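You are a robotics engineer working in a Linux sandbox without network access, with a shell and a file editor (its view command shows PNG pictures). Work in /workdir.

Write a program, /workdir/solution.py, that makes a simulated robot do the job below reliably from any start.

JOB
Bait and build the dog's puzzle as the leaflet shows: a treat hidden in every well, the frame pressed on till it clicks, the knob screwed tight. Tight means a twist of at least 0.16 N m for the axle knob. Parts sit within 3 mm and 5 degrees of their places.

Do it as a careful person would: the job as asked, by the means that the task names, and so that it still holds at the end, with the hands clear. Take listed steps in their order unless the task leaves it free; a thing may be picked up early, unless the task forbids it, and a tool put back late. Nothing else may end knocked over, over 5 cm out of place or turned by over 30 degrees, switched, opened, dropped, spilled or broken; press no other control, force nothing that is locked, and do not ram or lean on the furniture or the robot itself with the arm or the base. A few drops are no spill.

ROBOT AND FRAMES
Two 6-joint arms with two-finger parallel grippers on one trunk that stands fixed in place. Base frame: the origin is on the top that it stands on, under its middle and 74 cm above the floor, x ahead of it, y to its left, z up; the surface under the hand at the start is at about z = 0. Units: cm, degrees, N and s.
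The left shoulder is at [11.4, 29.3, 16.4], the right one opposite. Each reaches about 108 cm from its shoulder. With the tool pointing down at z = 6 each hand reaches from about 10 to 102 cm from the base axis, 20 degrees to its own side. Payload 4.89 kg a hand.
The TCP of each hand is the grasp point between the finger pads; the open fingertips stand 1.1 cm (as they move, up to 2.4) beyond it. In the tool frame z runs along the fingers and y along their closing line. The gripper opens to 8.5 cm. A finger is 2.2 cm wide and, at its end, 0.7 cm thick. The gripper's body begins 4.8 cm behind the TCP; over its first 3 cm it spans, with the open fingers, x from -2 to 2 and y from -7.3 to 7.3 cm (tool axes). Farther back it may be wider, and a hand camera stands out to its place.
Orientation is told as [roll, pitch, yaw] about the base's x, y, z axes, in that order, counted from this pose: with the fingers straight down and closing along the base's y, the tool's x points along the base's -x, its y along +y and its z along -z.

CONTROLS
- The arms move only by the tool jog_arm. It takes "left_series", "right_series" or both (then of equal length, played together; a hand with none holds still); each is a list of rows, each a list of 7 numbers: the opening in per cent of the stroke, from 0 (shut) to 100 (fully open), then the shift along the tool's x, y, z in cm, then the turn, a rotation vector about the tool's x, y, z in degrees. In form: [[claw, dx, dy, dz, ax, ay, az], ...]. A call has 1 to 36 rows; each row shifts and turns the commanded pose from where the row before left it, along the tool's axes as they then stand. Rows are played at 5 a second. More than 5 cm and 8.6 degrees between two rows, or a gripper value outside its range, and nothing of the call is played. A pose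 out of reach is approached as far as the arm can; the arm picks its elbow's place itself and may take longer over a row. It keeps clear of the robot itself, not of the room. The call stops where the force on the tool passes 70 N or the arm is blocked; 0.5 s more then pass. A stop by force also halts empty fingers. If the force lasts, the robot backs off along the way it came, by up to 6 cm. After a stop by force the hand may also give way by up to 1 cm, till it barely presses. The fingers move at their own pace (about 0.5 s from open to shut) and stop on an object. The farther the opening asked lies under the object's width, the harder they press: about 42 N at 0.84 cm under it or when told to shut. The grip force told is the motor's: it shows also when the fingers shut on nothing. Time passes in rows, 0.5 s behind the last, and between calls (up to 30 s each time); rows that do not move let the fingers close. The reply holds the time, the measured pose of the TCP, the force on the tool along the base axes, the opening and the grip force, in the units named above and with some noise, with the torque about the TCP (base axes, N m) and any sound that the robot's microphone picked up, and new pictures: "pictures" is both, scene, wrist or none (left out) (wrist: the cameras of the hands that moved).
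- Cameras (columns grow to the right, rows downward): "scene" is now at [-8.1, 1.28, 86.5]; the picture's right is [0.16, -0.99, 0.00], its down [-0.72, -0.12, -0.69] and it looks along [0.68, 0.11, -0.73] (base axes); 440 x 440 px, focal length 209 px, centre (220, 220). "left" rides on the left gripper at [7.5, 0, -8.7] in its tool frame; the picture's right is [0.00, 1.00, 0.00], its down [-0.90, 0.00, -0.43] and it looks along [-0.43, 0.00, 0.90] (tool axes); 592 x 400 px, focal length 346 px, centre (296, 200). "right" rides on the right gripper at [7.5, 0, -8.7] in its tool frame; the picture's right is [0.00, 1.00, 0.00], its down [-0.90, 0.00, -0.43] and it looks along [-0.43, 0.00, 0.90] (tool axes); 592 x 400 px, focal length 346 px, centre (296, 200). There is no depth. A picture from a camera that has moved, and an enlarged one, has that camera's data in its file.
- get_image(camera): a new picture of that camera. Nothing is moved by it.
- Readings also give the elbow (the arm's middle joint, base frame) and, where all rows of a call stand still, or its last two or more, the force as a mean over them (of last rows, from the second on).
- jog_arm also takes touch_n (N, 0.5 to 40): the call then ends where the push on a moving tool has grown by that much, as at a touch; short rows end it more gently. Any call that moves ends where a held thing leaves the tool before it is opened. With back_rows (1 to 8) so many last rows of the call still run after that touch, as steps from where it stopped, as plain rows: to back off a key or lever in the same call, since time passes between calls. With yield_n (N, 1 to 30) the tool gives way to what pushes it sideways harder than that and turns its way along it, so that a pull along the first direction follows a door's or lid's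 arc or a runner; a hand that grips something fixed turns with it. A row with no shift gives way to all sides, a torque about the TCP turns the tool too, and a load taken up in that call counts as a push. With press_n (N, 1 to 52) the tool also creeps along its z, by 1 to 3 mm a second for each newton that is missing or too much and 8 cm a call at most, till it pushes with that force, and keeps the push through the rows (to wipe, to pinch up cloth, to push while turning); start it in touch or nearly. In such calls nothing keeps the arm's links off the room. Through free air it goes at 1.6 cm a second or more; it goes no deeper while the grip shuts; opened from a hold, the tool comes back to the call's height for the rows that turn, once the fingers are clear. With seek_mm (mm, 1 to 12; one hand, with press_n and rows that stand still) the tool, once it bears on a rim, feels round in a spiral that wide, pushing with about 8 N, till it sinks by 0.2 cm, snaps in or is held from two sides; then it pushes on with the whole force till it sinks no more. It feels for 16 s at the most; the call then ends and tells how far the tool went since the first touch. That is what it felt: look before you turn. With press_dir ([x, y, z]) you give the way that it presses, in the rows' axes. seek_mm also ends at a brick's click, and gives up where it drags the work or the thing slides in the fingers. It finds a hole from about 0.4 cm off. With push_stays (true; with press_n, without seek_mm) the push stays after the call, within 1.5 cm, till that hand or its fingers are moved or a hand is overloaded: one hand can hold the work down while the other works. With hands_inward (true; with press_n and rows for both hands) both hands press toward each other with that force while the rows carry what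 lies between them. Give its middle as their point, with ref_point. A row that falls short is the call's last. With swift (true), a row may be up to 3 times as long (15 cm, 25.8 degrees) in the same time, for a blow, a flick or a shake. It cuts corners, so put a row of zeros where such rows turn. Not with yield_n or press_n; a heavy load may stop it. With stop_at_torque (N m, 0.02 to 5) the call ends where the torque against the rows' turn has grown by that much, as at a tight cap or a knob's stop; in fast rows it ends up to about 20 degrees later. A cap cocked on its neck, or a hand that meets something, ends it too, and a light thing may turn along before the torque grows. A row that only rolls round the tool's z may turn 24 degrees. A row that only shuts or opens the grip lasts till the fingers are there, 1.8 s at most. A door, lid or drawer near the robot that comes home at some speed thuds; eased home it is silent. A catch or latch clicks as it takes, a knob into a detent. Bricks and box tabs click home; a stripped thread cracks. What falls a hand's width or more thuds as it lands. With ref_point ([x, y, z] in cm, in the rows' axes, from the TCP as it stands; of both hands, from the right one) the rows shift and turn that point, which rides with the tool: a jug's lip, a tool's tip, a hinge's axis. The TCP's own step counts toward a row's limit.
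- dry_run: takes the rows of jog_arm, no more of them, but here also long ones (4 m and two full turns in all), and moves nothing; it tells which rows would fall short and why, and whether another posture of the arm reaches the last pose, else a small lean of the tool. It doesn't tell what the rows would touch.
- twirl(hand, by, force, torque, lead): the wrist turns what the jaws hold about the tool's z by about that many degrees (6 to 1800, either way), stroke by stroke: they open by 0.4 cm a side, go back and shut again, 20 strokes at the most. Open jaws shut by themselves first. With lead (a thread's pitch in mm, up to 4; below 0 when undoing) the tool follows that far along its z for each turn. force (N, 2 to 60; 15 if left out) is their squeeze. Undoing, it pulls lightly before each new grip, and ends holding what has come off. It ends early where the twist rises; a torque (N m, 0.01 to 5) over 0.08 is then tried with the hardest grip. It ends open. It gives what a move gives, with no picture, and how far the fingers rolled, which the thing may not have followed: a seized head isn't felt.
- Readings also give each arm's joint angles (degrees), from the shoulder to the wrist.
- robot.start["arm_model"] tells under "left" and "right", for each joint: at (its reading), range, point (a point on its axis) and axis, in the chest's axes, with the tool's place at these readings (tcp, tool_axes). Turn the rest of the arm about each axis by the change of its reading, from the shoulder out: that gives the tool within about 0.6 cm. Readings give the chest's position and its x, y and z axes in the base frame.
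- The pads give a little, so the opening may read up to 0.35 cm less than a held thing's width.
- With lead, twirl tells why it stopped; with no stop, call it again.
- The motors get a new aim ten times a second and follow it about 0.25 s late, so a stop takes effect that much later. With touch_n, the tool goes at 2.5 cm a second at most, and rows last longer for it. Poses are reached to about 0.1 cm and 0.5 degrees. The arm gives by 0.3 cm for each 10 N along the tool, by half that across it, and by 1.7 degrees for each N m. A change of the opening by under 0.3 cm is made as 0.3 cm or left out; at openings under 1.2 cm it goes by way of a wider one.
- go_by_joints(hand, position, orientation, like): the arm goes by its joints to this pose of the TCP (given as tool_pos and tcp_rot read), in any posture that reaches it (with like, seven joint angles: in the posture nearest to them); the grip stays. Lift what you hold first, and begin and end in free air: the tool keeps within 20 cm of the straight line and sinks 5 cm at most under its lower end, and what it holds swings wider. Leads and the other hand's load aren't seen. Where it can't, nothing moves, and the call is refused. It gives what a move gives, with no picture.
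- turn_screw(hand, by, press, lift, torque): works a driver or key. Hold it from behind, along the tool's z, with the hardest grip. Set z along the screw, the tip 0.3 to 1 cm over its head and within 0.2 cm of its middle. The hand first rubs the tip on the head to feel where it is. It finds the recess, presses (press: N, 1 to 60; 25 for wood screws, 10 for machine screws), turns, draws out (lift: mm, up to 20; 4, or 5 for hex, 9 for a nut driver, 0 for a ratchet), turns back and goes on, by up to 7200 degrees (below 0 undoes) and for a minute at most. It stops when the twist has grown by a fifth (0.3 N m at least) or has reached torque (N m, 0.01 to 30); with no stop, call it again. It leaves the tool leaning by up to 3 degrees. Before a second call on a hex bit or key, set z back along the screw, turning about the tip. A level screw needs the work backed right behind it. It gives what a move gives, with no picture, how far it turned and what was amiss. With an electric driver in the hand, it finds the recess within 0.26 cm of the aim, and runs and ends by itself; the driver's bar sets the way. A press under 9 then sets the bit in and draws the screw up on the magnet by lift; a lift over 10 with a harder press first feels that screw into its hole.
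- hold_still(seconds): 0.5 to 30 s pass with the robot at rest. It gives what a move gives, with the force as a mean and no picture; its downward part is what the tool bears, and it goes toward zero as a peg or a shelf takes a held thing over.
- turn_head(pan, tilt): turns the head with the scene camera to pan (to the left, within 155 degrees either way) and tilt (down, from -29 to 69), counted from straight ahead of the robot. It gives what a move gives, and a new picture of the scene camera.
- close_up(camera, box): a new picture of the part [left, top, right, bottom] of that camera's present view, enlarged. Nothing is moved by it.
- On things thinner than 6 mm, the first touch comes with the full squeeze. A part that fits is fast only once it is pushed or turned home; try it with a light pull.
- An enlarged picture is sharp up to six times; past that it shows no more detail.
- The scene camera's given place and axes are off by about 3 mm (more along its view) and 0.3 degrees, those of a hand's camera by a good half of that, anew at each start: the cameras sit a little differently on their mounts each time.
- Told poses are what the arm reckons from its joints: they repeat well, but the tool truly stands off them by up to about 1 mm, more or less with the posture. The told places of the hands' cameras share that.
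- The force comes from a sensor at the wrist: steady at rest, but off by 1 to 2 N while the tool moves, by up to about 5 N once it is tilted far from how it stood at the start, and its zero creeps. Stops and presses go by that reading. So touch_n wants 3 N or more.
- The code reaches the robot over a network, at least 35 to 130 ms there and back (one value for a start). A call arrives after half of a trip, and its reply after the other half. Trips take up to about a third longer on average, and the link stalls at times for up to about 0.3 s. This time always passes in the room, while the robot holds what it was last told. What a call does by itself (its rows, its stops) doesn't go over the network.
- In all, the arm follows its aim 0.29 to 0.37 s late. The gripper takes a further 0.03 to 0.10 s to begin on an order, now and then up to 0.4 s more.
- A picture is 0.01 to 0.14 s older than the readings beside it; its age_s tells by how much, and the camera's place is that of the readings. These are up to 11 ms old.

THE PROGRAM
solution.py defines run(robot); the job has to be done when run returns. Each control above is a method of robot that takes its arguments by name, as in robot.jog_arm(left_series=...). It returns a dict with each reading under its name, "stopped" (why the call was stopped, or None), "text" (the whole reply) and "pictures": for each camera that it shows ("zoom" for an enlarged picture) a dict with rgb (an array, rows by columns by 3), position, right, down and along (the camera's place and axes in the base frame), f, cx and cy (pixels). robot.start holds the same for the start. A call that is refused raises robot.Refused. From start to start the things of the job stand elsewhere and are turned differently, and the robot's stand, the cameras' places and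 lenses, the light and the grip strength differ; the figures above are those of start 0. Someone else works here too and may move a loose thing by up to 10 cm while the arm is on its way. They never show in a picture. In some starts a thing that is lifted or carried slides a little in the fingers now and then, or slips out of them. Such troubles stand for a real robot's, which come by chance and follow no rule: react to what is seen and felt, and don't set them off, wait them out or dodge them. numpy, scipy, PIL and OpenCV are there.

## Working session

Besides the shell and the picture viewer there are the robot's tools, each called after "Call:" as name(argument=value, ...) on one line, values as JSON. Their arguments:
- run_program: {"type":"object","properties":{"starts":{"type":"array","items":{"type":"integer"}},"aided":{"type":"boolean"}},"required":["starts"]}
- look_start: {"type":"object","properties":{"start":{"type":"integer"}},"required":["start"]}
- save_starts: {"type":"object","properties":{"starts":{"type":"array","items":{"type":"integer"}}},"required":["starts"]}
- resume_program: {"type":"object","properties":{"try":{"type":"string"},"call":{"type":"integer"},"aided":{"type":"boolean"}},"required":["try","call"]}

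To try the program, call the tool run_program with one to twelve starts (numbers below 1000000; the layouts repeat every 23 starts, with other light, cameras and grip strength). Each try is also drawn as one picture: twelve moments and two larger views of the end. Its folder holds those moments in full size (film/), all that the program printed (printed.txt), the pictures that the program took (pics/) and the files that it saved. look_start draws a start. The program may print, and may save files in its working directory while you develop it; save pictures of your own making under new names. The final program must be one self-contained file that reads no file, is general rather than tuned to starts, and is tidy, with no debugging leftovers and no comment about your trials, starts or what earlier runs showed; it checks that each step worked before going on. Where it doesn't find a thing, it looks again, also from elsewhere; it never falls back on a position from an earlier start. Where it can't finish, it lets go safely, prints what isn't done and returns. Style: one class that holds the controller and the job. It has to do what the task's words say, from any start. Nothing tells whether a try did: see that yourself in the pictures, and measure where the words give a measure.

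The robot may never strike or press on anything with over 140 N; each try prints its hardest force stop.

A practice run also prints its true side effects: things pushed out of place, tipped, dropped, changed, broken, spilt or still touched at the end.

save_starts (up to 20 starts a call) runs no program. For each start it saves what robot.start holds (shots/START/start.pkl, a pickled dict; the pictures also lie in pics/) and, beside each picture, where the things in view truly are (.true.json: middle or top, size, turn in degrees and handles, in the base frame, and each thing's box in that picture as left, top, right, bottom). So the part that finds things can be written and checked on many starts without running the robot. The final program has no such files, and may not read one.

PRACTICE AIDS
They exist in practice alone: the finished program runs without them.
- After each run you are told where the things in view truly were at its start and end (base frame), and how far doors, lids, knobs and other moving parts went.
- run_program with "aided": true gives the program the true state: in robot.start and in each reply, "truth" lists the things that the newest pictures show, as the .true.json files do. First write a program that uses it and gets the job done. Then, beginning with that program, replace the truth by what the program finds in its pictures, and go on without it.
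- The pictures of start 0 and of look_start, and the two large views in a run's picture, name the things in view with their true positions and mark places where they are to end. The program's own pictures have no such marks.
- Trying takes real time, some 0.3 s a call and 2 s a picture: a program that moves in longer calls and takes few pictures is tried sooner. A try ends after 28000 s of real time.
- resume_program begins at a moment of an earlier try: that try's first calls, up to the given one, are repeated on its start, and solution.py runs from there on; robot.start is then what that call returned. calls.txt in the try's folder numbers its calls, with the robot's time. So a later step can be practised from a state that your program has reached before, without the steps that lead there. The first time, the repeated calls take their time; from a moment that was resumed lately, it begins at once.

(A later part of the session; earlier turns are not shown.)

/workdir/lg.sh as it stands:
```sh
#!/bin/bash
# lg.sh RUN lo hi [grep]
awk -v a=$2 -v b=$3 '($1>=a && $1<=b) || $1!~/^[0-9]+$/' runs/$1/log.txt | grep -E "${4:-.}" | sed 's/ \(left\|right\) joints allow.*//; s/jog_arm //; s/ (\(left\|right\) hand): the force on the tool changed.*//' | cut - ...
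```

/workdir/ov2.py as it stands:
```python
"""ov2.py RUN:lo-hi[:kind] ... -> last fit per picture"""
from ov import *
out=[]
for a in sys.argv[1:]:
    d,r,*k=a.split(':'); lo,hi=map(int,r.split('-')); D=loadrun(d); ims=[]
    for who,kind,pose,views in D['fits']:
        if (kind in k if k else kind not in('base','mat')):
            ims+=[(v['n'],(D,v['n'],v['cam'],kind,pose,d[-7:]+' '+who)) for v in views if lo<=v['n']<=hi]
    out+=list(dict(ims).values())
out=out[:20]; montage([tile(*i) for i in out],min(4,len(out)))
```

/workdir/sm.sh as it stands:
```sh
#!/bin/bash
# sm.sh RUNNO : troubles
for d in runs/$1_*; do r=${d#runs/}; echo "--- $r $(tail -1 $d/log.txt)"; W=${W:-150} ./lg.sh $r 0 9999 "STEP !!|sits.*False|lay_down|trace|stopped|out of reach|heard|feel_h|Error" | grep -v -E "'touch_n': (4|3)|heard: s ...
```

Call:
run_program(starts=[54,62,64,65,66,68,71,76,77,80,81,84])

```text
start 54: the program ran to its end; ended at 1390 s after 1041 calls; force stops 0; side effects: none; picture: runs/025_start54/film.png
truly, at the start (base frame, cm): swivel cup middle [39.7, -35.9, 1.9], turned 156.0 degrees; swivel cup middle [38.9, -22.9, 2.0], turned 106.0 degrees; swivel lid middle [43.8, -14.5, 1.5], turned 90.0 degrees; spacer ring middle [48.1, -25.3, 1.4], turned 4.0 degrees; lock pin middle [55.5, -15.5, 5.1], turned 90.0 degrees; puzzle slider middle [43.1, 49.4, 2.4], turned -173.0 degrees; puzzle slider middle [50.8, 41.7, 2.4], turned 2.0 degrees; hiding cone middle [40.4, 31.2, 3.3], turned -176.0 degrees; hiding cone middle [33.9, 41.5, 2.8], turned 4.0 degrees; hiding cone middle [55.0, 49.1, 3.3], turned 179.0 degrees; round dog treat middle [67.2, 27.7, 1.6], turned 6.0 degrees; round dog treat middle [51.8, 33.1, 1.6], turned 70.0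 degrees; round dog treat middle [34.2, 49.1, 0.6], turned -172.0 degrees; round dog treat middle [41.3, 39.6, 1.6], turned -2.0 degrees; round dog treat middle [53.0, 27.8, 1.6], turned 85.0 degrees; round dog treat middle [63.8, 34.3, 1.6], turned 90.0 degrees
truly, at the end (base frame, cm): swivel cup middle [48.6, -1.1, 4.2], turned 90.0 degrees; swivel cup middle [48.6, -1.1, 6.2], turned 90.0 degrees; swivel lid middle [48.6, -1.1, 7.7], turned 89.0 degrees; spacer ring middle [44.8, -1.1, 8.6], turned 49.0 degrees; lock pin middle [48.3, -1.1, 6.3], turned 60.0 degrees; puzzle slider middle [54.9, 7.9, 4.6], turned 90.0 degrees; puzzle slider middle [45.0, 7.9, 4.6], turned -90.0 degrees; hiding cone middle [55.7, 16.1, 4.8], turned -176.0 degrees; hiding cone middle [50.0, 18.7, 4.8], turned 4.0 degrees; hiding cone middle [44.2, 16.1, 4.8], turned 118.0 degrees; round dog treat middle [51.6, -1.1, 6.4], turned 173.0 degrees; axle knob middle [44.8, -1.1, 10.2], turned -174.0 degrees; slider frame middle [50.0, 7.9, 4.4], turned 90.0 degrees; dog puzzle leaflet middle [20.6, 9.6, 13.3], turned 91.0 degrees; dog puzzle base middle [50.0, 7.9, 5.7], turned 90.0 degrees

start 62: the program ran to its end; ended at 1576 s after 1067 calls; force stops 0; side effects: none; picture: runs/025_start62/film.png
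truly, at the start (base frame, cm): swivel cup middle [44.5, -27.4, 2.0], turned -15.0 degrees; swivel cup middle [43.8, -17.5, 2.0], turned 90.0 degrees; swivel lid middle [43.8, -9.5, 1.5], turned 90.0 degrees; spacer ring middle [54.2, -31.6, 0.4], turned -35.0 degrees; lock pin middle [55.5, -10.5, 5.1], turned 90.0 degrees; puzzle slider middle [49.5, 37.0, 2.4], turned 90.0 degrees; puzzle slider middle [49.5, 46.5, 2.4], turned 90.0 degrees; hiding cone middle [33.1, 40.9, 2.3], turned 33.0 degrees; hiding cone middle [40.6, 41.1, 3.3], turned -6.0 degrees; hiding cone middle [41.0, 50.4, 3.3], turned 90.0 degrees; round dog treat middle [68.0, 33.4, 1.6], turned -81.0 degrees; round dog treat middle [57.5, 39.0, 1.6], turned 90.0 degrees; round dog treat middle [46.2, 52.7, 1.6], turned -171.0 degrees; round dog treat middle [58.1, 53.6, 1.6], turned -148.0 degrees; round dog treat middle [50.1, 31.2, 1.6], turned 10.0 degrees; round dog treat middle [63.8, 39.3, 1.6], turned 90.0 degrees
truly, at the end (base frame, cm): swivel cup middle [48.5, 4.0, 4.2], turned 90.0 degrees; swivel cup middle [48.5, 4.0, 6.2], turned 90.0 degrees; swivel lid middle [48.5, 4.0, 7.7], turned 90.0 degrees; spacer ring middle [44.8, 4.0, 8.6], turned 98.0 degrees; lock pin middle [48.2, 3.9, 6.3], turned 60.0 degrees; puzzle slider middle [45.0, 13.0, 4.6], turned 90.0 degrees; puzzle slider middle [55.0, 13.0, 4.6], turned 90.0 degrees; hiding cone middle [50.0, 23.8, 4.8], turned 19.0 degrees; hiding cone middle [55.8, 21.2, 4.8], turned -50.0 degrees; hiding cone middle [44.2, 21.2, 4.8], turned 26.0 degrees; round dog treat middle [51.3, 4.0, 6.4], turned 154.0 degrees; axle knob middle [44.7, 4.0, 10.2], turned 43.0 degrees; slider frame middle [50.0, 13.0, 4.4], turned 90.0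 degrees; dog puzzle leaflet middle [18.9, 12.0, 13.3], turned 88.0 degrees; dog puzzle base middle [50.0, 13.0, 5.7], turned 90.0 degrees; baiting board middle [53.0, 13.0, 1.6], turned 90.0 degrees

start 64: the program ran to its end; ended at 1312 s after 952 calls; force stops 0; side effects: none; picture: runs/025_start64/film.png
truly, at the start (base frame, cm): swivel cup middle [39.7, -47.2, 1.5], turned -93.0 degrees; swivel cup middle [43.8, -32.5, 2.0], turned 90.0 degrees; swivel lid middle [43.8, -24.5, 1.5], turned 90.0 degrees; spacer ring middle [55.5, -33.0, 1.4], turned 90.0 degrees; lock pin middle [55.5, -25.5, 5.1], turned 90.0 degrees; puzzle slider middle [51.0, 23.1, 2.4], turned 88.0 degrees; puzzle slider middle [49.7, 38.3, 2.4], turned -136.0 degrees; hiding cone middle [38.2, 18.5, 3.3], turned -38.0 degrees; hiding cone middle [41.0, 27.2, 3.3], turned 90.0 degrees; hiding cone middle [41.5, 38.3, 3.3], turned 43.0 degrees; round dog treat middle [57.8, 18.0, 1.6], turned 90.0 degrees; round dog treat middle [57.5, 24.0, 1.6], turned 90.0 degrees; round dog treat middle [57.2, 30.0, 1.6], turned 90.0 degrees; round dog treat middle [51.5, 28.6, 1.6], turned -128.0 degrees; round dog treat middle [53.4, 17.5, 1.6], turned 105.0 degrees; round dog treat middle [68.7, 38.4, 1.6], turned 105.0 degrees
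truly, at the end (base frame, cm): swivel cup middle [48.4, -11.0, 4.2], turned 90.0 degrees; swivel cup middle [48.4, -11.0, 6.2], turned 90.0 degrees; swivel lid middle [48.4, -11.0, 7.7], turned 90.0 degrees; spacer ring middle [44.7, -11.0, 8.6], turned 120.0 degrees; lock pin middle [48.1, -11.0, 6.3], turned 75.0 degrees; puzzle slider middle [44.9, -2.0, 4.6], turned 90.0 degrees; puzzle slider middle [54.9, -2.1, 4.6], turned -90.0 degrees; hiding cone middle [55.8, 6.2, 4.8], turned -53.0 degrees; hiding cone middle [50.0, 8.7, 4.8], turned 75.0 degrees; hiding cone middle [44.2, 6.1, 4.8], turned 15.0 degrees; round dog treat middle [51.3, -11.0, 6.4], turned 45.0 degrees; axle knob middle [44.6, -11.0, 10.2], turned -158.0 degrees; slider frame middle [49.9, -2.1, 4.4], turned -90.0 degrees; dog puzzle leaflet middle [20.1, 2.7, 13.3], turned 89.0 degrees

start 65: the program ran to its end; ended at 1489 s after 1061 calls; force stops 0; side effects: none; picture: runs/025_start65/film.png
truly, at the start (base frame, cm): swivel cup middle [37.9, -46.0, 1.9], turned -178.0 degrees; swivel cup middle [43.8, -32.5, 2.0], turned 90.0 degrees; swivel lid middle [46.8, -25.2, 1.5], turned -97.0 degrees; spacer ring middle [55.6, -45.6, 1.1], turned 162.0 degrees; lock pin middle [55.5, -25.5, 5.1], turned 90.0 degrees; puzzle slider middle [49.5, 22.0, 2.4], turned 90.0 degrees; puzzle slider middle [48.0, 29.2, 2.4], turned -14.0 degrees; hiding cone middle [41.8, 21.2, 3.3], turned -69.0 degrees; hiding cone middle [39.3, 29.2, 3.3], turned -28.0 degrees; hiding cone middle [40.9, 38.2, 3.3], turned -107.0 degrees; round dog treat middle [50.7, 15.9, 1.6], turned 52.0 degrees; round dog treat middle [57.5, 24.0, 1.6], turned 90.0 degrees; round dog treat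 middle [57.2, 30.0, 1.6], turned 90.0 degrees; round dog treat middle [55.1, 38.8, 1.6], turned -178.0 degrees; round dog treat middle [70.9, -2.5, 1.1], turned -118.0 degrees; round dog treat middle [63.8, 24.3, 1.6], turned 90.0 degrees
truly, at the end (base frame, cm): swivel cup middle [48.5, -11.0, 4.2], turned 90.0 degrees; swivel cup middle [48.5, -11.0, 6.2], turned 90.0 degrees; swivel lid middle [48.5, -10.9, 7.7], turned 90.0 degrees; spacer ring middle [44.7, -10.9, 8.6], turned -95.0 degrees; lock pin middle [48.1, -10.9, 6.3], turned 80.0 degrees; puzzle slider middle [44.9, -1.9, 4.6], turned 90.0 degrees; puzzle slider middle [54.9, -2.0, 4.6], turned -90.0 degrees; hiding cone middle [55.8, 6.3, 4.8], turned -72.0 degrees; hiding cone middle [50.0, 8.8, 4.8], turned -60.0 degrees; hiding cone middle [44.2, 6.3, 4.8], turned -152.0 degrees; round dog treat middle [51.5, -11.0, 6.4], turned 5.0 degrees; axle knob middle [44.7, -11.0, 10.2], turned -99.0 degrees; slider frame middle [50.0, -2.0, 4.4], turned -90.0 degrees; dog puzzle leaflet middle [21.4, -0.1, 13.3], turned 85.0 degrees

start 66: the program ran to its end; ended at 1443 s after 1018 calls; force stops 0; side effects: none; picture: runs/025_start66/film.png
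truly, at the start (base frame, cm): swivel cup middle [43.8, -25.5, 2.0], turned 90.0 degrees; swivel cup middle [43.8, -17.5, 2.0], turned 90.0 degrees; swivel lid middle [32.3, -18.8, 0.5], turned 160.0 degrees; spacer ring middle [55.5, -18.0, 1.4], turned 90.0 degrees; lock pin middle [55.5, -10.5, 5.1], turned 90.0 degrees; puzzle slider middle [50.5, 36.7, 2.4], turned 98.0 degrees; puzzle slider middle [49.5, 46.5, 2.4], turned 90.0 degrees; hiding cone middle [31.6, 38.5, 2.3], turned -19.0 degrees; hiding cone middle [50.4, 53.6, 3.3], turned 143.0 degrees; hiding cone middle [40.2, 40.8, 3.3], turned -44.0 degrees; round dog treat middle [39.6, 52.7, 1.6], turned 103.0 degrees; round dog treat middle [36.9, 47.7, 1.6], turned 11.0 degrees; round dog treat middle [67.8, 33.8, 1.6], turned 141.0 degrees; round dog treat middle [63.8, 39.3, 1.6], turned 90.0 degrees; axle knob middle [53.9, -28.1, 2.1], turned -160.0 degrees; slider frame middle [64.5, -17.0, 1.5], turned 180.0 degrees
truly, at the end (base frame, cm): swivel cup middle [48.5, 4.0, 4.2], turned 90.0 degrees; swivel cup middle [48.5, 4.0, 6.2], turned 91.0 degrees; swivel lid middle [48.5, 4.1, 7.7], turned 92.0 degrees; lock pin middle [48.2, 4.0, 6.3], turned 56.0 degrees; puzzle slider middle [44.9, 12.9, 4.6], turned 90.0 degrees; puzzle slider middle [55.0, 12.9, 4.6], turned 90.0 degrees; hiding cone middle [50.0, 23.8, 4.8], turned -64.0 degrees; hiding cone middle [44.2, 21.1, 4.8], turned 113.0 degrees; hiding cone middle [55.8, 21.2, 4.8], turned -73.0 degrees; round dog treat middle [51.5, 4.1, 6.4], turned -163.0 degrees; axle knob middle [44.7, 4.0, 10.2], turned -108.0 degrees; slider frame middle [49.9, 12.9, 4.4], turned 90.0 degrees; dog puzzle leaflet middle [18.5, 10.1, 13.3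], turned 88.0 degrees; dog puzzle base middle [49.9, 12.9, 5.7], turned 90.0 degrees; baiting board middle [53.0, 13.0, 1.6], turned 90.0 degrees

start 68: the program ran to its end; ended at 1417 s after 993 calls; force stops 0; side effects: none; picture: runs/025_start68/film.png
truly, at the start (base frame, cm): swivel cup middle [43.8, -30.5, 2.0], turned 90.0 degrees; swivel cup middle [43.8, -22.5, 2.0], turned 90.0 degrees; swivel lid middle [41.5, -16.3, 1.5], turned 90.0 degrees; spacer ring middle [57.4, -37.3, 0.4], turned 6.0 degrees; lock pin middle [55.5, -15.5, 5.1], turned 90.0 degrees; puzzle slider middle [42.6, 46.6, 2.4], turned -104.0 degrees; puzzle slider middle [50.5, 38.5, 2.4], turned -67.0 degrees; hiding cone middle [33.1, 33.2, 2.3], turned -22.0 degrees; hiding cone middle [41.0, 37.2, 3.3], turned 90.0 degrees; hiding cone middle [33.5, 47.1, 2.7], turned -99.0 degrees; round dog treat middle [65.1, 27.4, 1.6], turned 84.0 degrees; round dog treat middle [51.2, 31.9, 1.6], turned 106.0 degrees; round dog treat middle [57.2, 40.0, 1.6], turned 90.0 degrees; round dog treat middle [59.9, 48.7, 1.6], turned 12.0 degrees; round dog treat middle [70.6, 28.2, 1.2], turned -87.0 degrees; round dog treat middle [52.6, 49.3, 1.6], turned 1.0 degrees
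truly, at the end (base frame, cm): swivel cup middle [48.4, -1.1, 4.2], turned 89.0 degrees; swivel cup middle [48.5, -1.1, 6.2], turned 89.0 degrees; swivel lid middle [48.5, -1.1, 7.7], turned 89.0 degrees; spacer ring middle [44.7, -1.0, 8.6], turned 67.0 degrees; lock pin middle [48.2, -1.1, 6.3], turned 58.0 degrees; puzzle slider middle [54.9, 7.9, 4.6], turned -90.0 degrees; puzzle slider middle [44.8, 7.9, 4.6], turned -90.0 degrees; hiding cone middle [55.7, 16.1, 4.8], turned -51.0 degrees; hiding cone middle [50.0, 18.7, 4.8], turned 61.0 degrees; hiding cone middle [44.2, 16.1, 4.8], turned -118.0 degrees; round dog treat middle [51.4, -1.1, 6.4], turned -169.0 degrees; axle knob middle [44.7, -1.1, 10.2], turned 149.0 degrees; slider frame middle [49.9, 7.9, 4.4], turned 90.0 degrees; dog puzzle leaflet middle [18.4, -0.1, 13.3], turned 96.0 degrees; dog puzzle base middle [49.9, 7.9, 5.7], turned 90.0 degrees

start 71: the program ran to its end; ended at 1505 s after 1075 calls; force stops 0; side effects: none; picture: runs/025_start71/film.png
truly, at the start (base frame, cm): swivel cup middle [40.3, -42.1, 2.0], turned 81.0 degrees; swivel cup middle [43.8, -32.5, 2.0], turned 90.0 degrees; swivel lid middle [43.8, -24.5, 1.5], turned 90.0 degrees; spacer ring middle [55.7, -44.9, 1.4], turned -2.0 degrees; lock pin middle [55.5, -25.5, 5.1], turned 90.0 degrees; puzzle slider middle [49.5, 22.0, 2.4], turned 90.0 degrees; puzzle slider middle [42.4, 35.1, 2.4], turned 124.0 degrees; hiding cone middle [36.1, 11.5, 3.3], turned 135.0 degrees; hiding cone middle [37.5, 22.2, 3.3], turned 35.0 degrees; hiding cone middle [34.6, 37.4, 2.9], turned -94.0 degrees; round dog treat middle [57.8, 18.0, 1.6], turned 90.0 degrees; round dog treat middle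 [48.9, 30.5, 1.6], turned -19.0 degrees; round dog treat middle [50.8, 37.0, 1.6], turned -60.0 degrees; round dog treat middle [57.8, 36.0, 1.6], turned 90.0 degrees; round dog treat middle [70.3, 41.9, 1.1], turned 15.0 degrees; round dog treat middle [64.4, 30.3, 1.6], turned 90.0 degrees
truly, at the end (base frame, cm): swivel cup middle [48.4, -10.9, 4.2], turned 90.0 degrees; swivel cup middle [48.4, -10.9, 6.2], turned 90.0 degrees; swivel lid middle [48.4, -11.0, 7.7], turned 89.0 degrees; spacer ring middle [44.6, -10.9, 8.6], turned 29.0 degrees; lock pin middle [48.0, -10.9, 6.3], turned 77.0 degrees; puzzle slider middle [44.9, -1.9, 4.6], turned 89.0 degrees; puzzle slider middle [54.8, -2.0, 4.6], turned 89.0 degrees; hiding cone middle [55.8, 6.2, 4.8], turned 135.0 degrees; hiding cone middle [50.0, 8.9, 4.8], turned 35.0 degrees; hiding cone middle [44.2, 6.3, 4.8], turned -155.0 degrees; round dog treat middle [51.3, -10.9, 6.4], turned -72.0 degrees; axle knob middle [44.6, -10.9, 10.2], turned -140.0 degrees; slider frame middle [49.9, -1.9, 4.4], turned -91.0 degrees; dog puzzle leaflet middle [19.0, 1.5, 13.3], turned 83.0 degrees

start 76: the program ran to its end; ended at 1660 s after 1131 calls; force stops 0; side effects: none; picture: runs/025_start76/film.png
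truly, at the start (base frame, cm): swivel cup middle [43.8, -30.5, 2.0], turned 90.0 degrees; swivel cup middle [43.8, -22.5, 2.0], turned 90.0 degrees; swivel lid middle [43.8, -14.5, 1.5], turned 90.0 degrees; spacer ring middle [55.5, -23.0, 1.4], turned 90.0 degrees; lock pin middle [55.5, -15.5, 5.1], turned 90.0 degrees; puzzle slider middle [49.5, 32.0, 2.4], turned 90.0 degrees; puzzle slider middle [47.5, 44.3, 2.4], turned 1.0 degrees; hiding cone middle [31.8, 35.4, 2.3], turned 54.0 degrees; hiding cone middle [39.1, 35.6, 3.3], turned -168.0 degrees; hiding cone middle [33.6, 44.6, 2.8], turned -68.0 degrees; round dog treat middle [50.2, 52.2, 1.1], turned 176.0 degrees; round dog treat middle [51.5, 38.2, 1.6], turned -78.0 degrees; round dog treat middle [57.2, 40.0, 1.6], turned 90.0 degrees; round dog treat middle [57.4, 28.9, 1.6], turned 150.0 degrees; round dog treat middle [45.9, 38.4, 1.6], turned 50.0 degrees; round dog treat middle [64.4, 40.3, 1.6], turned 90.0 degrees
truly, at the end (base frame, cm): swivel cup middle [48.5, -1.0, 4.2], turned 89.0 degrees; swivel cup middle [48.5, -1.0, 6.2], turned 90.0 degrees; swivel lid middle [48.5, -1.0, 7.7], turned 91.0 degrees; spacer ring middle [44.7, -1.1, 8.6], turned 92.0 degrees; lock pin middle [48.1, -1.0, 6.3], turned 58.0 degrees; puzzle slider middle [44.9, 8.0, 4.6], turned 90.0 degrees; puzzle slider middle [54.9, 7.9, 4.6], turned -90.0 degrees; hiding cone middle [50.0, 18.8, 4.8], turned 38.0 degrees; hiding cone middle [55.7, 16.2, 4.8], turned 147.0 degrees; hiding cone middle [44.2, 16.2, 4.8], turned -83.0 degrees; round dog treat middle [51.4, -1.1, 6.4], turned -41.0 degrees; axle knob middle [44.7, -1.0, 10.2], turned -93.0 degrees; slider frame middle [49.9, 8.0, 4.4], turned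 90.0 degrees; dog puzzle leaflet middle [18.5, 5.8, 13.3], turned 91.0 degrees; dog puzzle base middle [49.9, 8.0, 5.7], turned 90.0 degrees

start 77: the program ran to its end; ended at 1312 s after 961 calls; force stops 0; side effects: none; picture: runs/025_start77/film.png
truly, at the start (base frame, cm): swivel cup middle [39.7, -35.9, 1.9], turned 156.0 degrees; swivel cup middle [38.9, -22.9, 2.0], turned 106.0 degrees; swivel lid middle [43.8, -14.5, 1.5], turned 90.0 degrees; spacer ring middle [48.1, -25.3, 1.4], turned 4.0 degrees; lock pin middle [55.5, -15.5, 5.1], turned 90.0 degrees; puzzle slider middle [43.1, 49.4, 2.4], turned -173.0 degrees; puzzle slider middle [50.8, 41.7, 2.4], turned 2.0 degrees; hiding cone middle [40.4, 31.2, 3.3], turned -176.0 degrees; hiding cone middle [33.9, 41.5, 2.8], turned 4.0 degrees; hiding cone middle [55.0, 49.1, 3.3], turned 179.0 degrees; round dog treat middle [67.2, 27.7, 1.6], turned 6.0 degrees; round dog treat middle [51.8, 33.1, 1.6], turned 70.0 degrees; round dog treat middle [34.2, 49.1, 0.6], turned -172.0 degrees; round dog treat middle [41.3, 39.6, 1.6], turned -2.0 degrees; round dog treat middle [53.0, 27.8, 1.6], turned 85.0 degrees; round dog treat middle [63.8, 34.3, 1.6], turned 90.0 degrees
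truly, at the end (base frame, cm): swivel cup middle [48.5, -1.0, 4.2], turned 90.0 degrees; swivel cup middle [48.4, -1.0, 6.2], turned 90.0 degrees; swivel lid middle [48.4, -1.0, 7.7], turned 90.0 degrees; spacer ring middle [44.7, -1.0, 8.6], turned 34.0 degrees; lock pin middle [48.2, -1.0, 6.3], turned 59.0 degrees; puzzle slider middle [54.9, 8.0, 4.6], turned 90.0 degrees; puzzle slider middle [44.9, 8.0, 4.6], turned -90.0 degrees; hiding cone middle [55.8, 16.2, 4.8], turned 173.0 degrees; hiding cone middle [50.0, 18.8, 4.8], turned 8.0 degrees; hiding cone middle [44.1, 16.2, 4.8], turned 118.0 degrees; round dog treat middle [51.4, -0.9, 6.4], turned 160.0 degrees; axle knob middle [44.7, -1.0, 10.2], turned -59.0 degrees; slider frame middle [49.9, 8.0, 4.4], turned 90.0 degrees; dog puzzle leaflet middle [21.4, 9.7, 13.3], turned 91.0 degrees; dog puzzle base middle [49.9, 8.0, 5.7], turned 90.0 degrees

start 80: the program ran to its end; ended at 1361 s after 927 calls; force stops 0; side effects: none; picture: runs/025_start80/film.png
truly, at the start (base frame, cm): swivel cup middle [43.6, -31.8, 1.7], turned -35.0 degrees; swivel cup middle [43.8, -17.5, 2.0], turned 90.0 degrees; swivel lid middle [43.8, -9.5, 1.5], turned 90.0 degrees; spacer ring middle [55.5, -18.0, 1.4], turned 90.0 degrees; lock pin middle [55.5, -10.5, 5.1], turned 90.0 degrees; puzzle slider middle [49.5, 37.0, 2.4], turned 90.0 degrees; puzzle slider middle [50.4, 44.6, 2.4], turned -45.0 degrees; hiding cone middle [38.4, 34.7, 3.3], turned 46.0 degrees; hiding cone middle [34.8, 44.0, 3.0], turned -14.0 degrees; hiding cone middle [41.1, 54.0, 3.3], turned 169.0 degrees; round dog treat middle [57.8, 33.0, 1.6], turned 90.0 degrees; round dog treat middle [57.5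, 39.0, 1.6], turned 90.0 degrees; round dog treat middle [57.2, 45.0, 1.6], turned 90.0 degrees; round dog treat middle [48.8, 53.1, 1.6], turned 29.0 degrees; round dog treat middle [59.0, 53.5, 1.6], turned 7.0 degrees; round dog treat middle [64.4, 45.3, 1.6], turned 90.0 degrees
truly, at the end (base frame, cm): swivel cup middle [48.4, 3.8, 4.2], turned 89.0 degrees; swivel cup middle [48.4, 3.8, 6.2], turned 89.0 degrees; swivel lid middle [48.4, 3.8, 7.7], turned 89.0 degrees; spacer ring middle [44.6, 3.9, 8.6], turned 119.0 degrees; lock pin middle [48.1, 3.8, 6.3], turned 59.0 degrees; puzzle slider middle [44.9, 12.9, 4.6], turned 90.0 degrees; puzzle slider middle [54.9, 12.8, 4.6], turned -90.0 degrees; hiding cone middle [55.7, 21.0, 4.8], turned 31.0 degrees; hiding cone middle [50.0, 23.7, 4.8], turned -12.0 degrees; hiding cone middle [44.2, 21.0, 4.8], turned 124.0 degrees; round dog treat middle [51.3, 3.9, 6.4], turned 131.0 degrees; axle knob middle [44.7, 3.9, 10.2], turned 116.0 degrees; slider frame middle [49.9, 12.8, 4.4], turned 90.0 degrees; dog puzzle leaflet middle [23.8, 16.2, 13.3], turned 91.0 degrees; dog puzzle base middle [49.9, 12.8, 5.7], turned 90.0 degrees; baiting board middle [53.0, 13.0, 1.6], turned 90.0 degrees

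start 81: the program ran to its end; ended at 1731 s after 1270 calls; force stops 0; side effects: none; picture: runs/025_start81/film.png
truly, at the start (base frame, cm): swivel cup middle [42.6, -36.6, 1.7], turned -49.0 degrees; swivel cup middle [43.8, -22.5, 2.0], turned 90.0 degrees; swivel lid middle [43.4, -14.6, 1.5], turned -87.0 degrees; lock pin middle [55.5, -15.5, 5.1], turned 90.0 degrees; puzzle slider middle [48.7, 48.2, 2.4], turned 175.0 degrees; puzzle slider middle [38.7, 36.3, 2.4], turned -70.0 degrees; hiding cone middle [42.8, 28.2, 3.3], turned -52.0 degrees; hiding cone middle [33.8, 43.2, 2.8], turned -105.0 degrees; hiding cone middle [41.0, 45.4, 3.3], turned 90.0 degrees; round dog treat middle [50.6, 26.7, 1.6], turned -98.0 degrees; round dog treat middle [57.5, 34.0, 1.6], turned 90.0 degrees; round dog treat middle [50.4, 32.4, 1.6], turned -19.0 degrees; round dog treat middle [55.2, 48.5, 1.6], turned -17.0 degrees; round dog treat middle [63.0, 7.5, 1.6], turned 2.0 degrees; round dog treat middle [69.3, 48.1, 1.6], turned -148.0 degrees; round dog treat middle [64.4, 40.3, 1.6], turned 90.0 degrees
truly, at the end (base frame, cm): swivel cup middle [48.5, -1.1, 4.2], turned 90.0 degrees; swivel cup middle [48.5, -1.1, 6.2], turned 90.0 degrees; swivel lid middle [48.5, -1.1, 7.7], turned 90.0 degrees; spacer ring middle [44.7, -1.1, 8.6], turned 175.0 degrees; lock pin middle [48.2, -1.1, 6.3], turned 57.0 degrees; puzzle slider middle [54.9, 7.9, 4.6], turned 90.0 degrees; puzzle slider middle [44.9, 7.9, 4.6], turned -90.0 degrees; hiding cone middle [55.7, 16.1, 4.8], turned -53.0 degrees; hiding cone middle [44.2, 16.1, 4.8], turned -119.0 degrees; hiding cone middle [50.0, 18.7, 4.8], turned 45.0 degrees; round dog treat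 middle [51.4, -1.0, 6.4], turned 10.0 degrees; axle knob middle [44.7, -1.0, 10.2], turned -57.0 degrees; slider frame middle [50.0, 7.9, 4.4], turned 90.0 degrees; dog puzzle leaflet middle [21.1, 10.8, 13.3], turned 91.0 degrees; dog puzzle base middle [50.0, 7.9, 5.7], turned 90.0 degrees

start 84: the program ran to its end; ended at 1987 s after 1409 calls; force stops 0; side effects: none; picture: runs/025_start84/film.png
truly, at the start (base frame, cm): swivel cup middle [40.1, -32.5, 2.0], turned 159.0 degrees; swivel cup middle [43.8, -22.5, 2.0], turned 90.0 degrees; swivel lid middle [43.8, -14.5, 1.5], turned 90.0 degrees; spacer ring middle [55.5, -23.0, 1.4], turned 90.0 degrees; lock pin middle [55.5, -15.5, 5.1], turned 90.0 degrees; puzzle slider middle [49.5, 32.0, 2.4], turned 90.0 degrees; puzzle slider middle [47.1, 43.2, 2.4], turned -1.0 degrees; hiding cone middle [36.5, 14.8, 3.3], turned -6.0 degrees; hiding cone middle [41.0, 37.2, 3.3], turned 90.0 degrees; hiding cone middle [41.0, 45.4, 3.3], turned 90.0 degrees; round dog treat middle [63.5, 51.6, 1.2], turned -171.0 degrees; round dog treat middle [57.5, 34.0, 1.6], turned 90.0 degrees; round dog treat middle [57.2, 40.0, 1.6], turned 90.0 degrees; round dog treat middle [70.9, 28.4, 1.1], turned -88.0 degrees; round dog treat middle [69.7, 49.3, 1.6], turned -51.0 degrees; round dog treat middle [64.4, 40.3, 1.6], turned 90.0 degrees
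truly, at the end (base frame, cm): swivel cup middle [48.5, -1.1, 4.2], turned 90.0 degrees; swivel cup middle [48.5, -1.2, 6.2], turned 89.0 degrees; swivel lid middle [48.5, -1.1, 7.7], turned 89.0 degrees; spacer ring middle [44.7, -1.1, 8.6], turned 95.0 degrees; lock pin middle [48.2, -1.1, 6.3], turned 56.0 degrees; puzzle slider middle [45.0, 7.9, 4.6], turned 90.0 degrees; puzzle slider middle [54.9, 7.9, 4.6], turned -90.0 degrees; hiding cone middle [55.8, 16.2, 4.8], turned -6.0 degrees; hiding cone middle [50.0, 18.7, 4.8], turned 75.0 degrees; hiding cone middle [44.2, 16.1, 4.8], turned 40.0 degrees; round dog treat middle [51.5, -1.3, 6.4], turned -84.0 degrees; axle knob middle [44.8, -1.1, 10.2], turned 5.0 degrees; slider frame middle [50.0, 7.9, 4.4], turned 90.0 degrees; dog puzzle leaflet middle [15.4, 9.1, 13.3], turned 83.0 degrees; dog puzzle base middle [50.0, 7.9, 5.7], turned 90.0 degrees
Stopped: the easel doesn't follow the hand. Not done: tidying up.
```

```bash
cd /workdir; cp -r src src_025; W=130 ./sm.sh 025 | grep -v "'touch_n': 6" | head -120
```

```text
--- 025_start54 1041 1389.6 END
 407  482.1  * {'press_n': 35} pos[50.11, 7.98, 7.12] F[-7.4, -7.1, 33.5] w3.84 g9.7 hea
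 408  485.8  * {} pos[50.09, 8.01, 7.12] F[0.1, -0.3, 0.7] w4.0 g0.0 stopped in row 2 (r
 499  557.1 STEP !! Setback('the cone is askew in the fingers')
 505  565.9 lay_down() -> None 
 698  798.0  * {} pos[37.71, -23.13, 14.59] F[1.1, -0.6, -0.7] w3.04 g0.0 heard: thud / s
 699  799.5 STEP !! Setback('the yellow cup has slipped from the fingers')
 713  810.2 sits(yellow cup <-1.70 -8.96 2.00 y0.0 t0.0>) -> False 
 733  828.1  trace((yellow cup <38.64 -22.83 11.94 y16.0 t0.0> 1.00)) -> (yellow cup <38.23 -23.00 1.01 y15.9 t0.1> 0.83)  cpu18.3
 777  895.1  * {'touch_n': 5} pos[34.3, 49.11, 3.24] F[-0.3, 0.3, 2.1] w4.12 g0.1 stop
 778  898.3 STEP !! Setback('something is in the way of the treat')
 791  907.1  * {'touch_n': 5} pos[34.34, 49.06, 3.23] F[-1.2, 0.1, 2.4] w4.12 g0.1 st
 792  910.5 STEP !! Setback('something is in the way of the treat')
 805  921.1  * {'touch_n': 5} pos[34.38, 49.13, 3.27] F[0.6, 0.1, 1.5] w4.12 g0.4 stop
 806  924.5 STEP !! Setback('something is in the way of the treat')
 957 1264.0  * twirl pos[44.8, -1.05, 12.0] rot[0.1, -1.7,
 962 1287.6  feel_height(<44.90 -1.00 11.23 y0.3 t0.1>) -> 0.17 
--- 025_start62 1067 1575.5 END
 419  542.6  * {'press_n': 35} pos[50.1, 13.11, 7.11] F[-7.4, -4.0, 34.0] w3.72 g6.9 he
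 420  546.4  * {} pos[50.08, 13.05, 7.42] F[0.1, -0.1, -0.1] w3.92 g0.0 stopped in row 4
 515  655.4  * {} pos[42.19, 40.67, 10.04] F[1.8, 1.0, 0.4] w1.15 g0.0 stopped in row 3
 516  657.9 STEP !! Setback('the cone has slipped from the fingers')
 530  670.0 sits(cone <-5.80 8.20 -0.70 y0.0 t0.0>) -> False 
 540  678.9  trace((cone <42.21 40.69 4.77 y-14.8 t0.3> 1.00)) -> None  cpu1.8
 632  808.0 sits(orange cup <-1.70 -8.96 0.00 y0.0 t0.0>) -> False 
 632  808.0 STEP !! Setback("the orange cup doesn't sit in its place")
 644  816.7 sits(orange cup <-1.70 -8.96 0.00 y0.0 t0.0>) -> False 
 664  834.8  trace((orange cup <48.37 4.08 3.18 y0.1 t0.1> 1.00)) -> (orange cup <48.37 4.41 3.15 y5.4 t0.0> 0.79)  cpu17.4
 674  861.9 STEP !! Setback('the orange cup is askew in the fingers')
 681  876.3 lay_down() -> None  cpu1.8
 693  887.7 sits(orange cup <-1.70 -8.96 0.00 y0.0 t0.0>) -> False 
 825 1079.3 STEP !! Setback("the treat isn't where it was")
 983 1417.0  * twirl pos[44.8, 3.99, 11.91] rot[1.5, 1.7, 
 988 1466.5  feel_height(<44.86 4.03 11.20 y0.0 t0.1>) -> 0.19 
--- 025_start64  952 1311.4 END
 269  314.0 STEP !! Setback('the treat is askew in the fingers')
 276  323.9 lay_down() -> None 
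 459  530.9  * {'press_n': 35} pos[50.04, -2.05, 7.07] F[-9.0, -5.4, 34.9] w3.8 g9.6 heard
 460  534.6  * {} pos[50.02, -2.05, 7.12] F[-1.2, -0.1, 0.9] w3.47 g0.1 stopped in row 3 (
 868 1188.6  * twirl pos[44.7, -11.15, 11.74] rot[0.7, -1.
 873 1211.9  feel_height(<44.79 -11.03 11.23 y0.3 t0.1>) -> 0.08 
--- 025_start65 1061 1488.6 END
 127  161.4 STEP !! Setback('the treat is askew in the fingers')
 133  172.3 lay_down() -> None 
 444  524.5  * {'press_n': 35} pos[50.1, -1.93, 7.04] F[-9.6, -1.8, 35.1] w3.87 g8.0 heard
 445  528.2  * {} pos[50.09, -2.01, 7.53] F[-0.9, 0.7, -0.9] w3.96 g0.0 stopped in row 4 (r
 582  681.4 STEP !! Setback('the orange cup is askew in the fingers')
 588  691.4 lay_down() -> None 
 814  968.0 STEP !! Setback('the ring is askew in the fingers')
 820  978.0 lay_down() -> None 
 898 1243.1  * twirl pos[44.81, -10.99, 12.22] rot[2.7, 1.
 903 1274.9  feel_height(<44.87 -10.98 11.22 y0.1 t0.1>) -> 0.20 
 997 1410.6 STEP !! Setback("the pin won't go into its place")
1002 1419.8 lay_down() -> None 
--- 025_start66 1018 1443.2 END
 123  167.9 STEP !! Setback("the treat isn't where it was")
 433  530.7  * {'press_n': 35} pos[50.1, 13.08, 7.1] F[-5.4, -4.9, 33.7] w3.76 g6.1 hear
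 434  534.4  * {} pos[50.08, 12.95, 7.44] F[-0.4, -0.7, 0.5] w3.88 g0.1 stopped in row 
 819 1132.6  * twirl pos[44.72, 4.0, 11.98] rot[0.6, 2.6, 
 824 1178.1  feel_height(<44.81 4.01 11.18 y0.0 t0.1>) -> 0.21 
 916 1306.0 STEP !! Setback("the pin won't go into its place")
 921 1314.9 lay_down() -> None 
--- 025_start68  993 1417.2 END
 124  172.1 STEP !! Setback("the treat isn't where it was")
 440  553.8  * {'press_n': 35} pos[50.13, 8.06, 7.11] F[-7.9, -4.6, 35.1] w3.84 g10.1 heard
 441  557.5  * {} pos[50.13, 8.03, 7.16] F[-0.2, 0.4, 1.5] w3.56 g0.0 stopped in row 3 (
 541  674.0 STEP !! Setback('the cone is askew in the fingers')
 547  683.0 lay_down() -> None 
 793  984.2  * {} pos[46.62, -6.43, 14.36] F[-0.3, 0.2, -0.1] w1.83 g0.0 heard: thud / 
 794  988.4 STEP !! Setback('the ring has slipped from the fingers')
 808  999.3 sits(ring <-5.18 -8.96 5.00 y0.0 t0.0>) -> False 
 818 1006.9  trace((ring <46.58 -6.33 11.88 y90.0 t0.3> 1.00)) -> None  cpu2.0
 909 1263.3  * twirl pos[44.73, -1.03, 12.01] rot[-0.7, -0
 914 1311.8  feel_height(<44.88 -0.96 11.22 y0.1 t0.0>) -> 0.14 
--- 025_start71 1075 1504.7 END
 411  501.2  * {'press_n': 35} pos[50.14, -2.24, 6.85] F[-8.1, -9.0, 32.2] w4.32 g10.6 he
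 412  505.9  * {} pos[50.15, -2.09, 7.12] F[-0.6, 0.8, 3.4] w3.73 g0.1 stopped in row 3
 525  614.2 STEP !! Setback('the cone is askew in the fingers')
 531  623.0 lay_down() -> None 
 686  809.3 sits(yellow cup <-1.70 -8.96 2.00 y0.0 t0.0>) -> False 
 686  809.3 STEP !! Setback("the yellow cup doesn't sit in its place")
 698  817.2 sits(yellow cup <-1.70 -8.96 2.00 y0.0 t0.0>) -> False 
 718  834.3  trace((yellow cup <48.38 -11.00 5.16 y-0.0 t0.3> 1.00)) -> (yellow cup <48.44 -11.33 5.05 y-5.2 t0.2> 0.75)  cpu18.1
 914 1241.8  * twirl pos[44.72, -10.92, 11.57] rot[1.1, 1.
 919 1292.1  feel_height(<44.87 -11.02 11.23 y0.2 t0.1>) -> 0.16 
1009 1419.1 STEP !! Setback("the pin won't go into its place")
1015 1430.6 lay_down() -> None 
--- 025_start76 1131 1660.3 END
 413  519.4  * {'press_n': 35} pos[50.05, 8.04, 7.13] F[-6.3, -2.2, 36.6] w3.84 g7.4 hea
 414  523.2  * {} pos[49.92, 7.92, 7.45] F[0.4, 0.3, 0.2] w3.93 g0.1 stopped in row 4 (r
 514  646.8 STEP !! Setback('the cone is askew in the fingers')
 520  656.5 lay_down() -> None 
 599  751.6 sits(orange cup <-1.70 -8.96 0.00 y0.0 t0.0>) -> False 
 599  751.6 STEP !! Setback("the orange cup doesn't sit in its place")
 611  759.7 sits(orange cup <-1.70 -8.96 0.00 y0.0 t0.0>) -> False 
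 631  777.4  trace((orange cup <48.29 -1.03 3.13 y0.1 t0.3> 1.00)) -> (orange cup <48.41 -1.46 3.10 y-6.5 t0.1> 0.66)  cpu18.3
 641  804.9 STEP !! Setback('the orange cup is askew in the fingers')
 648  819.1 lay_down() -> None  cpu1.8
 660  830.1 sits(orange cup <-1.70 -8.96 0.00 y0.0 t0.0>) -> False 
 954 1393.4  * twirl pos[44.78, -1.16, 12.48] rot[-0.3, 1.
 959 1414.7  feel_height(<44.82 -1.12 11.21 y0.2 t0.0>) -> 0.18 
1055 1554.1 STEP !! Setback("the pin won't go into its place")
1060 1563.4 lay_down() -> None 
--- 025_start77  961 1311.5 END
 128  171.9 STEP !! Setback("the treat isn't where it was")
 435  526.6  * {'press_n': 35} pos[50.06, 8.11, 7.13] F[-5.3, -3.4, 32.9] w3.8 g8.9 heard
 436  530.3  * {} pos[50.04, 8.11, 7.17] F[-1.4, -0.4, 1.7] w3.6 g0.0 stopped in row 2 (rig
 527  604.2 STEP !! Setback('the cone is askew in the fingers')
 533  612.9 lay_down() -> None 
 881 1168.1  * twirl pos[44.74, -0.96, 11.89] rot[1.4, 1.2
 886 1217.4  feel_height(<44.83 -0.98 11.23 y0.2 t0.0>) -> 0.15 
--- 025_start80  927 1361.2 END
 416  523.9  * {'press_n': 35} pos[50.07, 13.05, 7.14] F[-5.5, -5.0, 35.6] w3.8 g10.5 hea
 417  527.7  * {} pos[50.08, 13.05, 7.14] F[0.1, -0.4, 0.0] w3.88 g0.4 stopped in row 3 (ri
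 479  599.4 STEP !! Setback('the cone is askew in the fingers')
 485  609.5 lay_down() -> None 
 843 1203.7  * twirl pos[44.63, 3.88, 11.88] rot[-0.5, -0.
 848 1252.4  feel_height(<44.83 3.97 11.21 y0.2 t0.1>) -> 0.19 
--- 025_start81 1270 1730.9 END
  55   74.2 lay_down() -> None 
```

```bash
cd /workdir && W=190 ./lg.sh 025_start84 0 9999 "easel|pos\[(1[0-9]|[0-9])\." | head -40
```

```text
   6    5.4  best_fit(easel  (V6)) -> (easel <28.93 8.20 0.00 y-3.2 t0.0> 0.64) 
   6    5.4  best_fit(easel  (V6)) -> (easel <28.92 8.20 0.00 y-3.1 t0.0> 0.64) 
   6    5.4 find_easel() -> None 
  37   52.1  * {'touch_n': 5} pos[13.54, -0.43, 25.91] rot[-30.0, -0.3, 86.9] F[-0.1, -0.3, 1.6] T[0.06, 0.12, 0.01] w6.04 g0.0 
  45   69.2   best_fit(easel  (V45)) -> (easel <27.31 0.15 0.00 y-3.2 t0.0> 0.65) 
  45   69.2   best_fit(easel  (V45)) -> (easel <27.31 0.15 0.00 y-3.2 t0.0> 0.65) 
  45   69.2  find_easel() -> None 
  45   69.2 slide_easel(<28.92 0.00 0.00 y-3.1 t0.0>) -> None 
1259 1711.7  * {'touch_n': 5} pos[12.0, -8.51, 26.01] rot[-29.9, 0.4, 87.1] F[0.1, 0.2, 1.0] T[0.0, 0.11, -0.05] w6.04 g0.0 
1267 1728.5   best_fit(easel  (V1267)) -> (easel <34.89 8.64 0.00 y-0.1 t0.0> 0.45) 
1267 1728.5   best_fit(easel  (V1267)) -> (easel <34.89 8.64 0.00 y-0.1 t0.0> 0.45) 
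1267 1728.5  find_easel() -> None 
1267 1728.5  slide_easel !! the easel doesn't follow the hand
1272 1736.2  * {'touch_n': 5} pos[19.43, -0.83, 27.12] rot[-29.9, -0.1, 90.1] F[0.3, 0.1, 2.1] T[0.0, 0.16, -0.02] w6.04 g0.1 stopped in row 12
1280 1751.7   best_fit(easel  (V1280)) -> (easel <35.68 11.33 0.00 y-2.5 t0.0> 0.50) 
1280 1751.7   best_fit(easel  (V1280)) -> (easel <36.36 14.21 0.00 y-0.3 t0.0> 0.55) 
1280 1751.7  find_easel() -> None 
1280 1751.7  slide_easel !! the easel doesn't follow the hand
1293 1775.9   best_fit(easel  (V1293)) -> (easel <34.91 6.03 0.00 y-0.0 t0.0> 0.49) 
1293 1775.9   best_fit(easel  (V1293)) -> (easel <35.93 3.05 0.00 y1.0 t0.0> 0.47) 
1293 1775.9  find_easel() -> None 
1293 1775.9  slide_easel !! the easel doesn't follow the hand
1306 1800.4   best_fit(easel  (V1306)) -> (easel <34.94 -0.52 0.00 y-0.2 t0.0> 0.48) 
1306 1800.4   best_fit(easel  (V1306)) -> (easel <36.31 5.41 0.00 y-0.3 t0.0> 0.57) 
1306 1800.4  find_easel() -> None 
1306 1800.4  slide_easel !! the easel doesn't follow the hand
1319 1824.2   best_fit(easel  (V1319)) -> (easel <34.17 1.05 0.00 y-8.3 t0.0> 0.50) 
1319 1824.2   best_fit(easel  (V1319)) -> (easel <34.54 3.43 0.00 y-8.6 t0.0> 0.51) 
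1319 1824.2  find_easel() -> None 
1319 1824.2  slide_easel !! the easel doesn't follow the hand
1324 1831.5  * {'touch_n': 5} pos[18.49, -3.84, 26.0] rot[-30.1, 0.3, 81.7] F[0.6, 0.1, 1.4] T[0.02, 0.2, -0.04] w6.0 g0.0 
1332 1847.2   best_fit(easel  (V1332)) -> (easel <33.65 -2.50 0.00 y-8.1 t0.0> 0.52) 
1332 1847.2   best_fit(easel  (V1332)) -> (easel <34.01 0.14 0.00 y-8.2 t0.0> 0.53) 
1332 1847.2  find_easel() -> None 
1332 1847.2  slide_easel !! the easel doesn't follow the hand
1337 1855.1  * {'touch_n': 5} pos[17.85, -7.08, 25.81] rot[-29.7, 0.2, 81.8] F[0.6, -0.1, 0.8] T[0.05, 0.15, -0.03] w6.0 g0.1 
1345 1870.8   best_fit(easel  (V1345)) -> (easel <34.22 1.68 0.00 y-7.7 t0.0> 0.52) 
1345 1870.8   best_fit(easel  (V1345)) -> (easel <34.49 3.75 0.00 y-7.8 t0.0> 0.53) 
1345 1870.8  find_easel() -> None 
1345 1870.8  slide_easel !! the easel doesn't follow the hand
```

```bash
cd /workdir && W=130 ./sm.sh 025 | grep -v "'touch_n': 6" | sed -n '119,200p'; python3 ov2.py 025_start84:0-50:easel 025_start84:1260-1335:easel
```

```text
--- 025_start81 1270 1730.9 END
  55   74.2 lay_down() -> None 
 107  156.7 STEP !! Setback("the treat isn't where it was")
 441  524.1  * {'press_n': 35} pos[50.11, 8.16, 7.11] F[-7.8, -3.2, 35.0] w3.87 g10.7 hea
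 442  527.8  * {} pos[50.13, 8.15, 7.11] F[0.3, 0.4, 0.7] w4.0 g0.2 stopped in row 2 (ri
 566  633.2 STEP !! Setback('the cone is askew in the fingers')
 572  641.7 lay_down() -> None 
 758  868.2 STEP !! Setback('the treat is askew in the fingers')
 764  875.8 lay_down() -> None 
 914 1224.8  * twirl pos[44.75, -1.16, 11.93] rot[0.3, -1.
 919 1247.0  feel_height(<44.87 -0.99 11.23 y0.1 t0.0>) -> 0.15 
1006 1364.5 STEP !! Setback("the pin won't go into its place")
1011 1374.9 lay_down() -> None 
1099 1497.1 STEP !! Setback("the pin won't go into its place")
1104 1506.0 lay_down() -> None 
1192 1631.0 STEP !! Setback("the pin won't go into its place")
1197 1638.7 lay_down() -> None 
--- 025_start84 1409 1987.1 END
 187  225.6 STEP !! Setback('the treat is askew in the fingers')
 194  235.8 lay_down() -> None 
 402  462.9  * {} pos[49.17, 33.91, 9.0] F[-0.3, -0.6, 0.2] w0.65 g0.0 stopped in row 
 403  465.2 STEP !! Setback('the slider has slipped from the fingers')
 417  477.2 sits(slider <5.00 0.00 0.00 y0.0 t0.0>) -> False 
 427  485.8  trace((slider <49.13 33.90 5.56 y65.2 t0.2> 1.00)) -> None  cpu2.0
 510  600.5  * {'press_n': 35} pos[50.07, 8.04, 7.1] F[-8.8, -7.8, 36.0] w3.88 g9.3 heard:
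 511  604.2  * {} pos[50.06, 8.04, 7.14] F[-0.2, -0.6, 1.9] w3.69 g0.0 stopped in row 3 (
 609  710.7  * {} pos[42.12, 34.82, 10.01] F[0.0, -0.4, 0.6] w1.18 g0.0 stopped in row 
 610  713.0 STEP !! Setback('the cone has slipped from the fingers')
 624  723.9 sits(cone <-5.80 8.20 -0.70 y0.0 t0.0>) -> False 
 634  731.8  trace((cone <42.17 34.79 4.76 y-16.6 t0.3> 1.00)) -> None  cpu1.9
 962 1297.9  * twirl pos[44.65, -1.02, 12.74] rot[0.3, -1.
 967 1321.4  feel_height(<44.90 -0.99 11.21 y-0.0 t0.1>) -> 0.17 
1058 1445.4 STEP !! Setback("the pin won't go into its place")
1063 1453.0 lay_down() -> None 
1147 1571.9 STEP !! Setback("the pin won't go into its place")
1152 1581.0 lay_down() -> None 
1272 1736.2  * {'touch_n': 5} pos[19.43, -0.83, 27.12] F[0.3, 0.1, 2.1] w6.04 g0.1 stop
```

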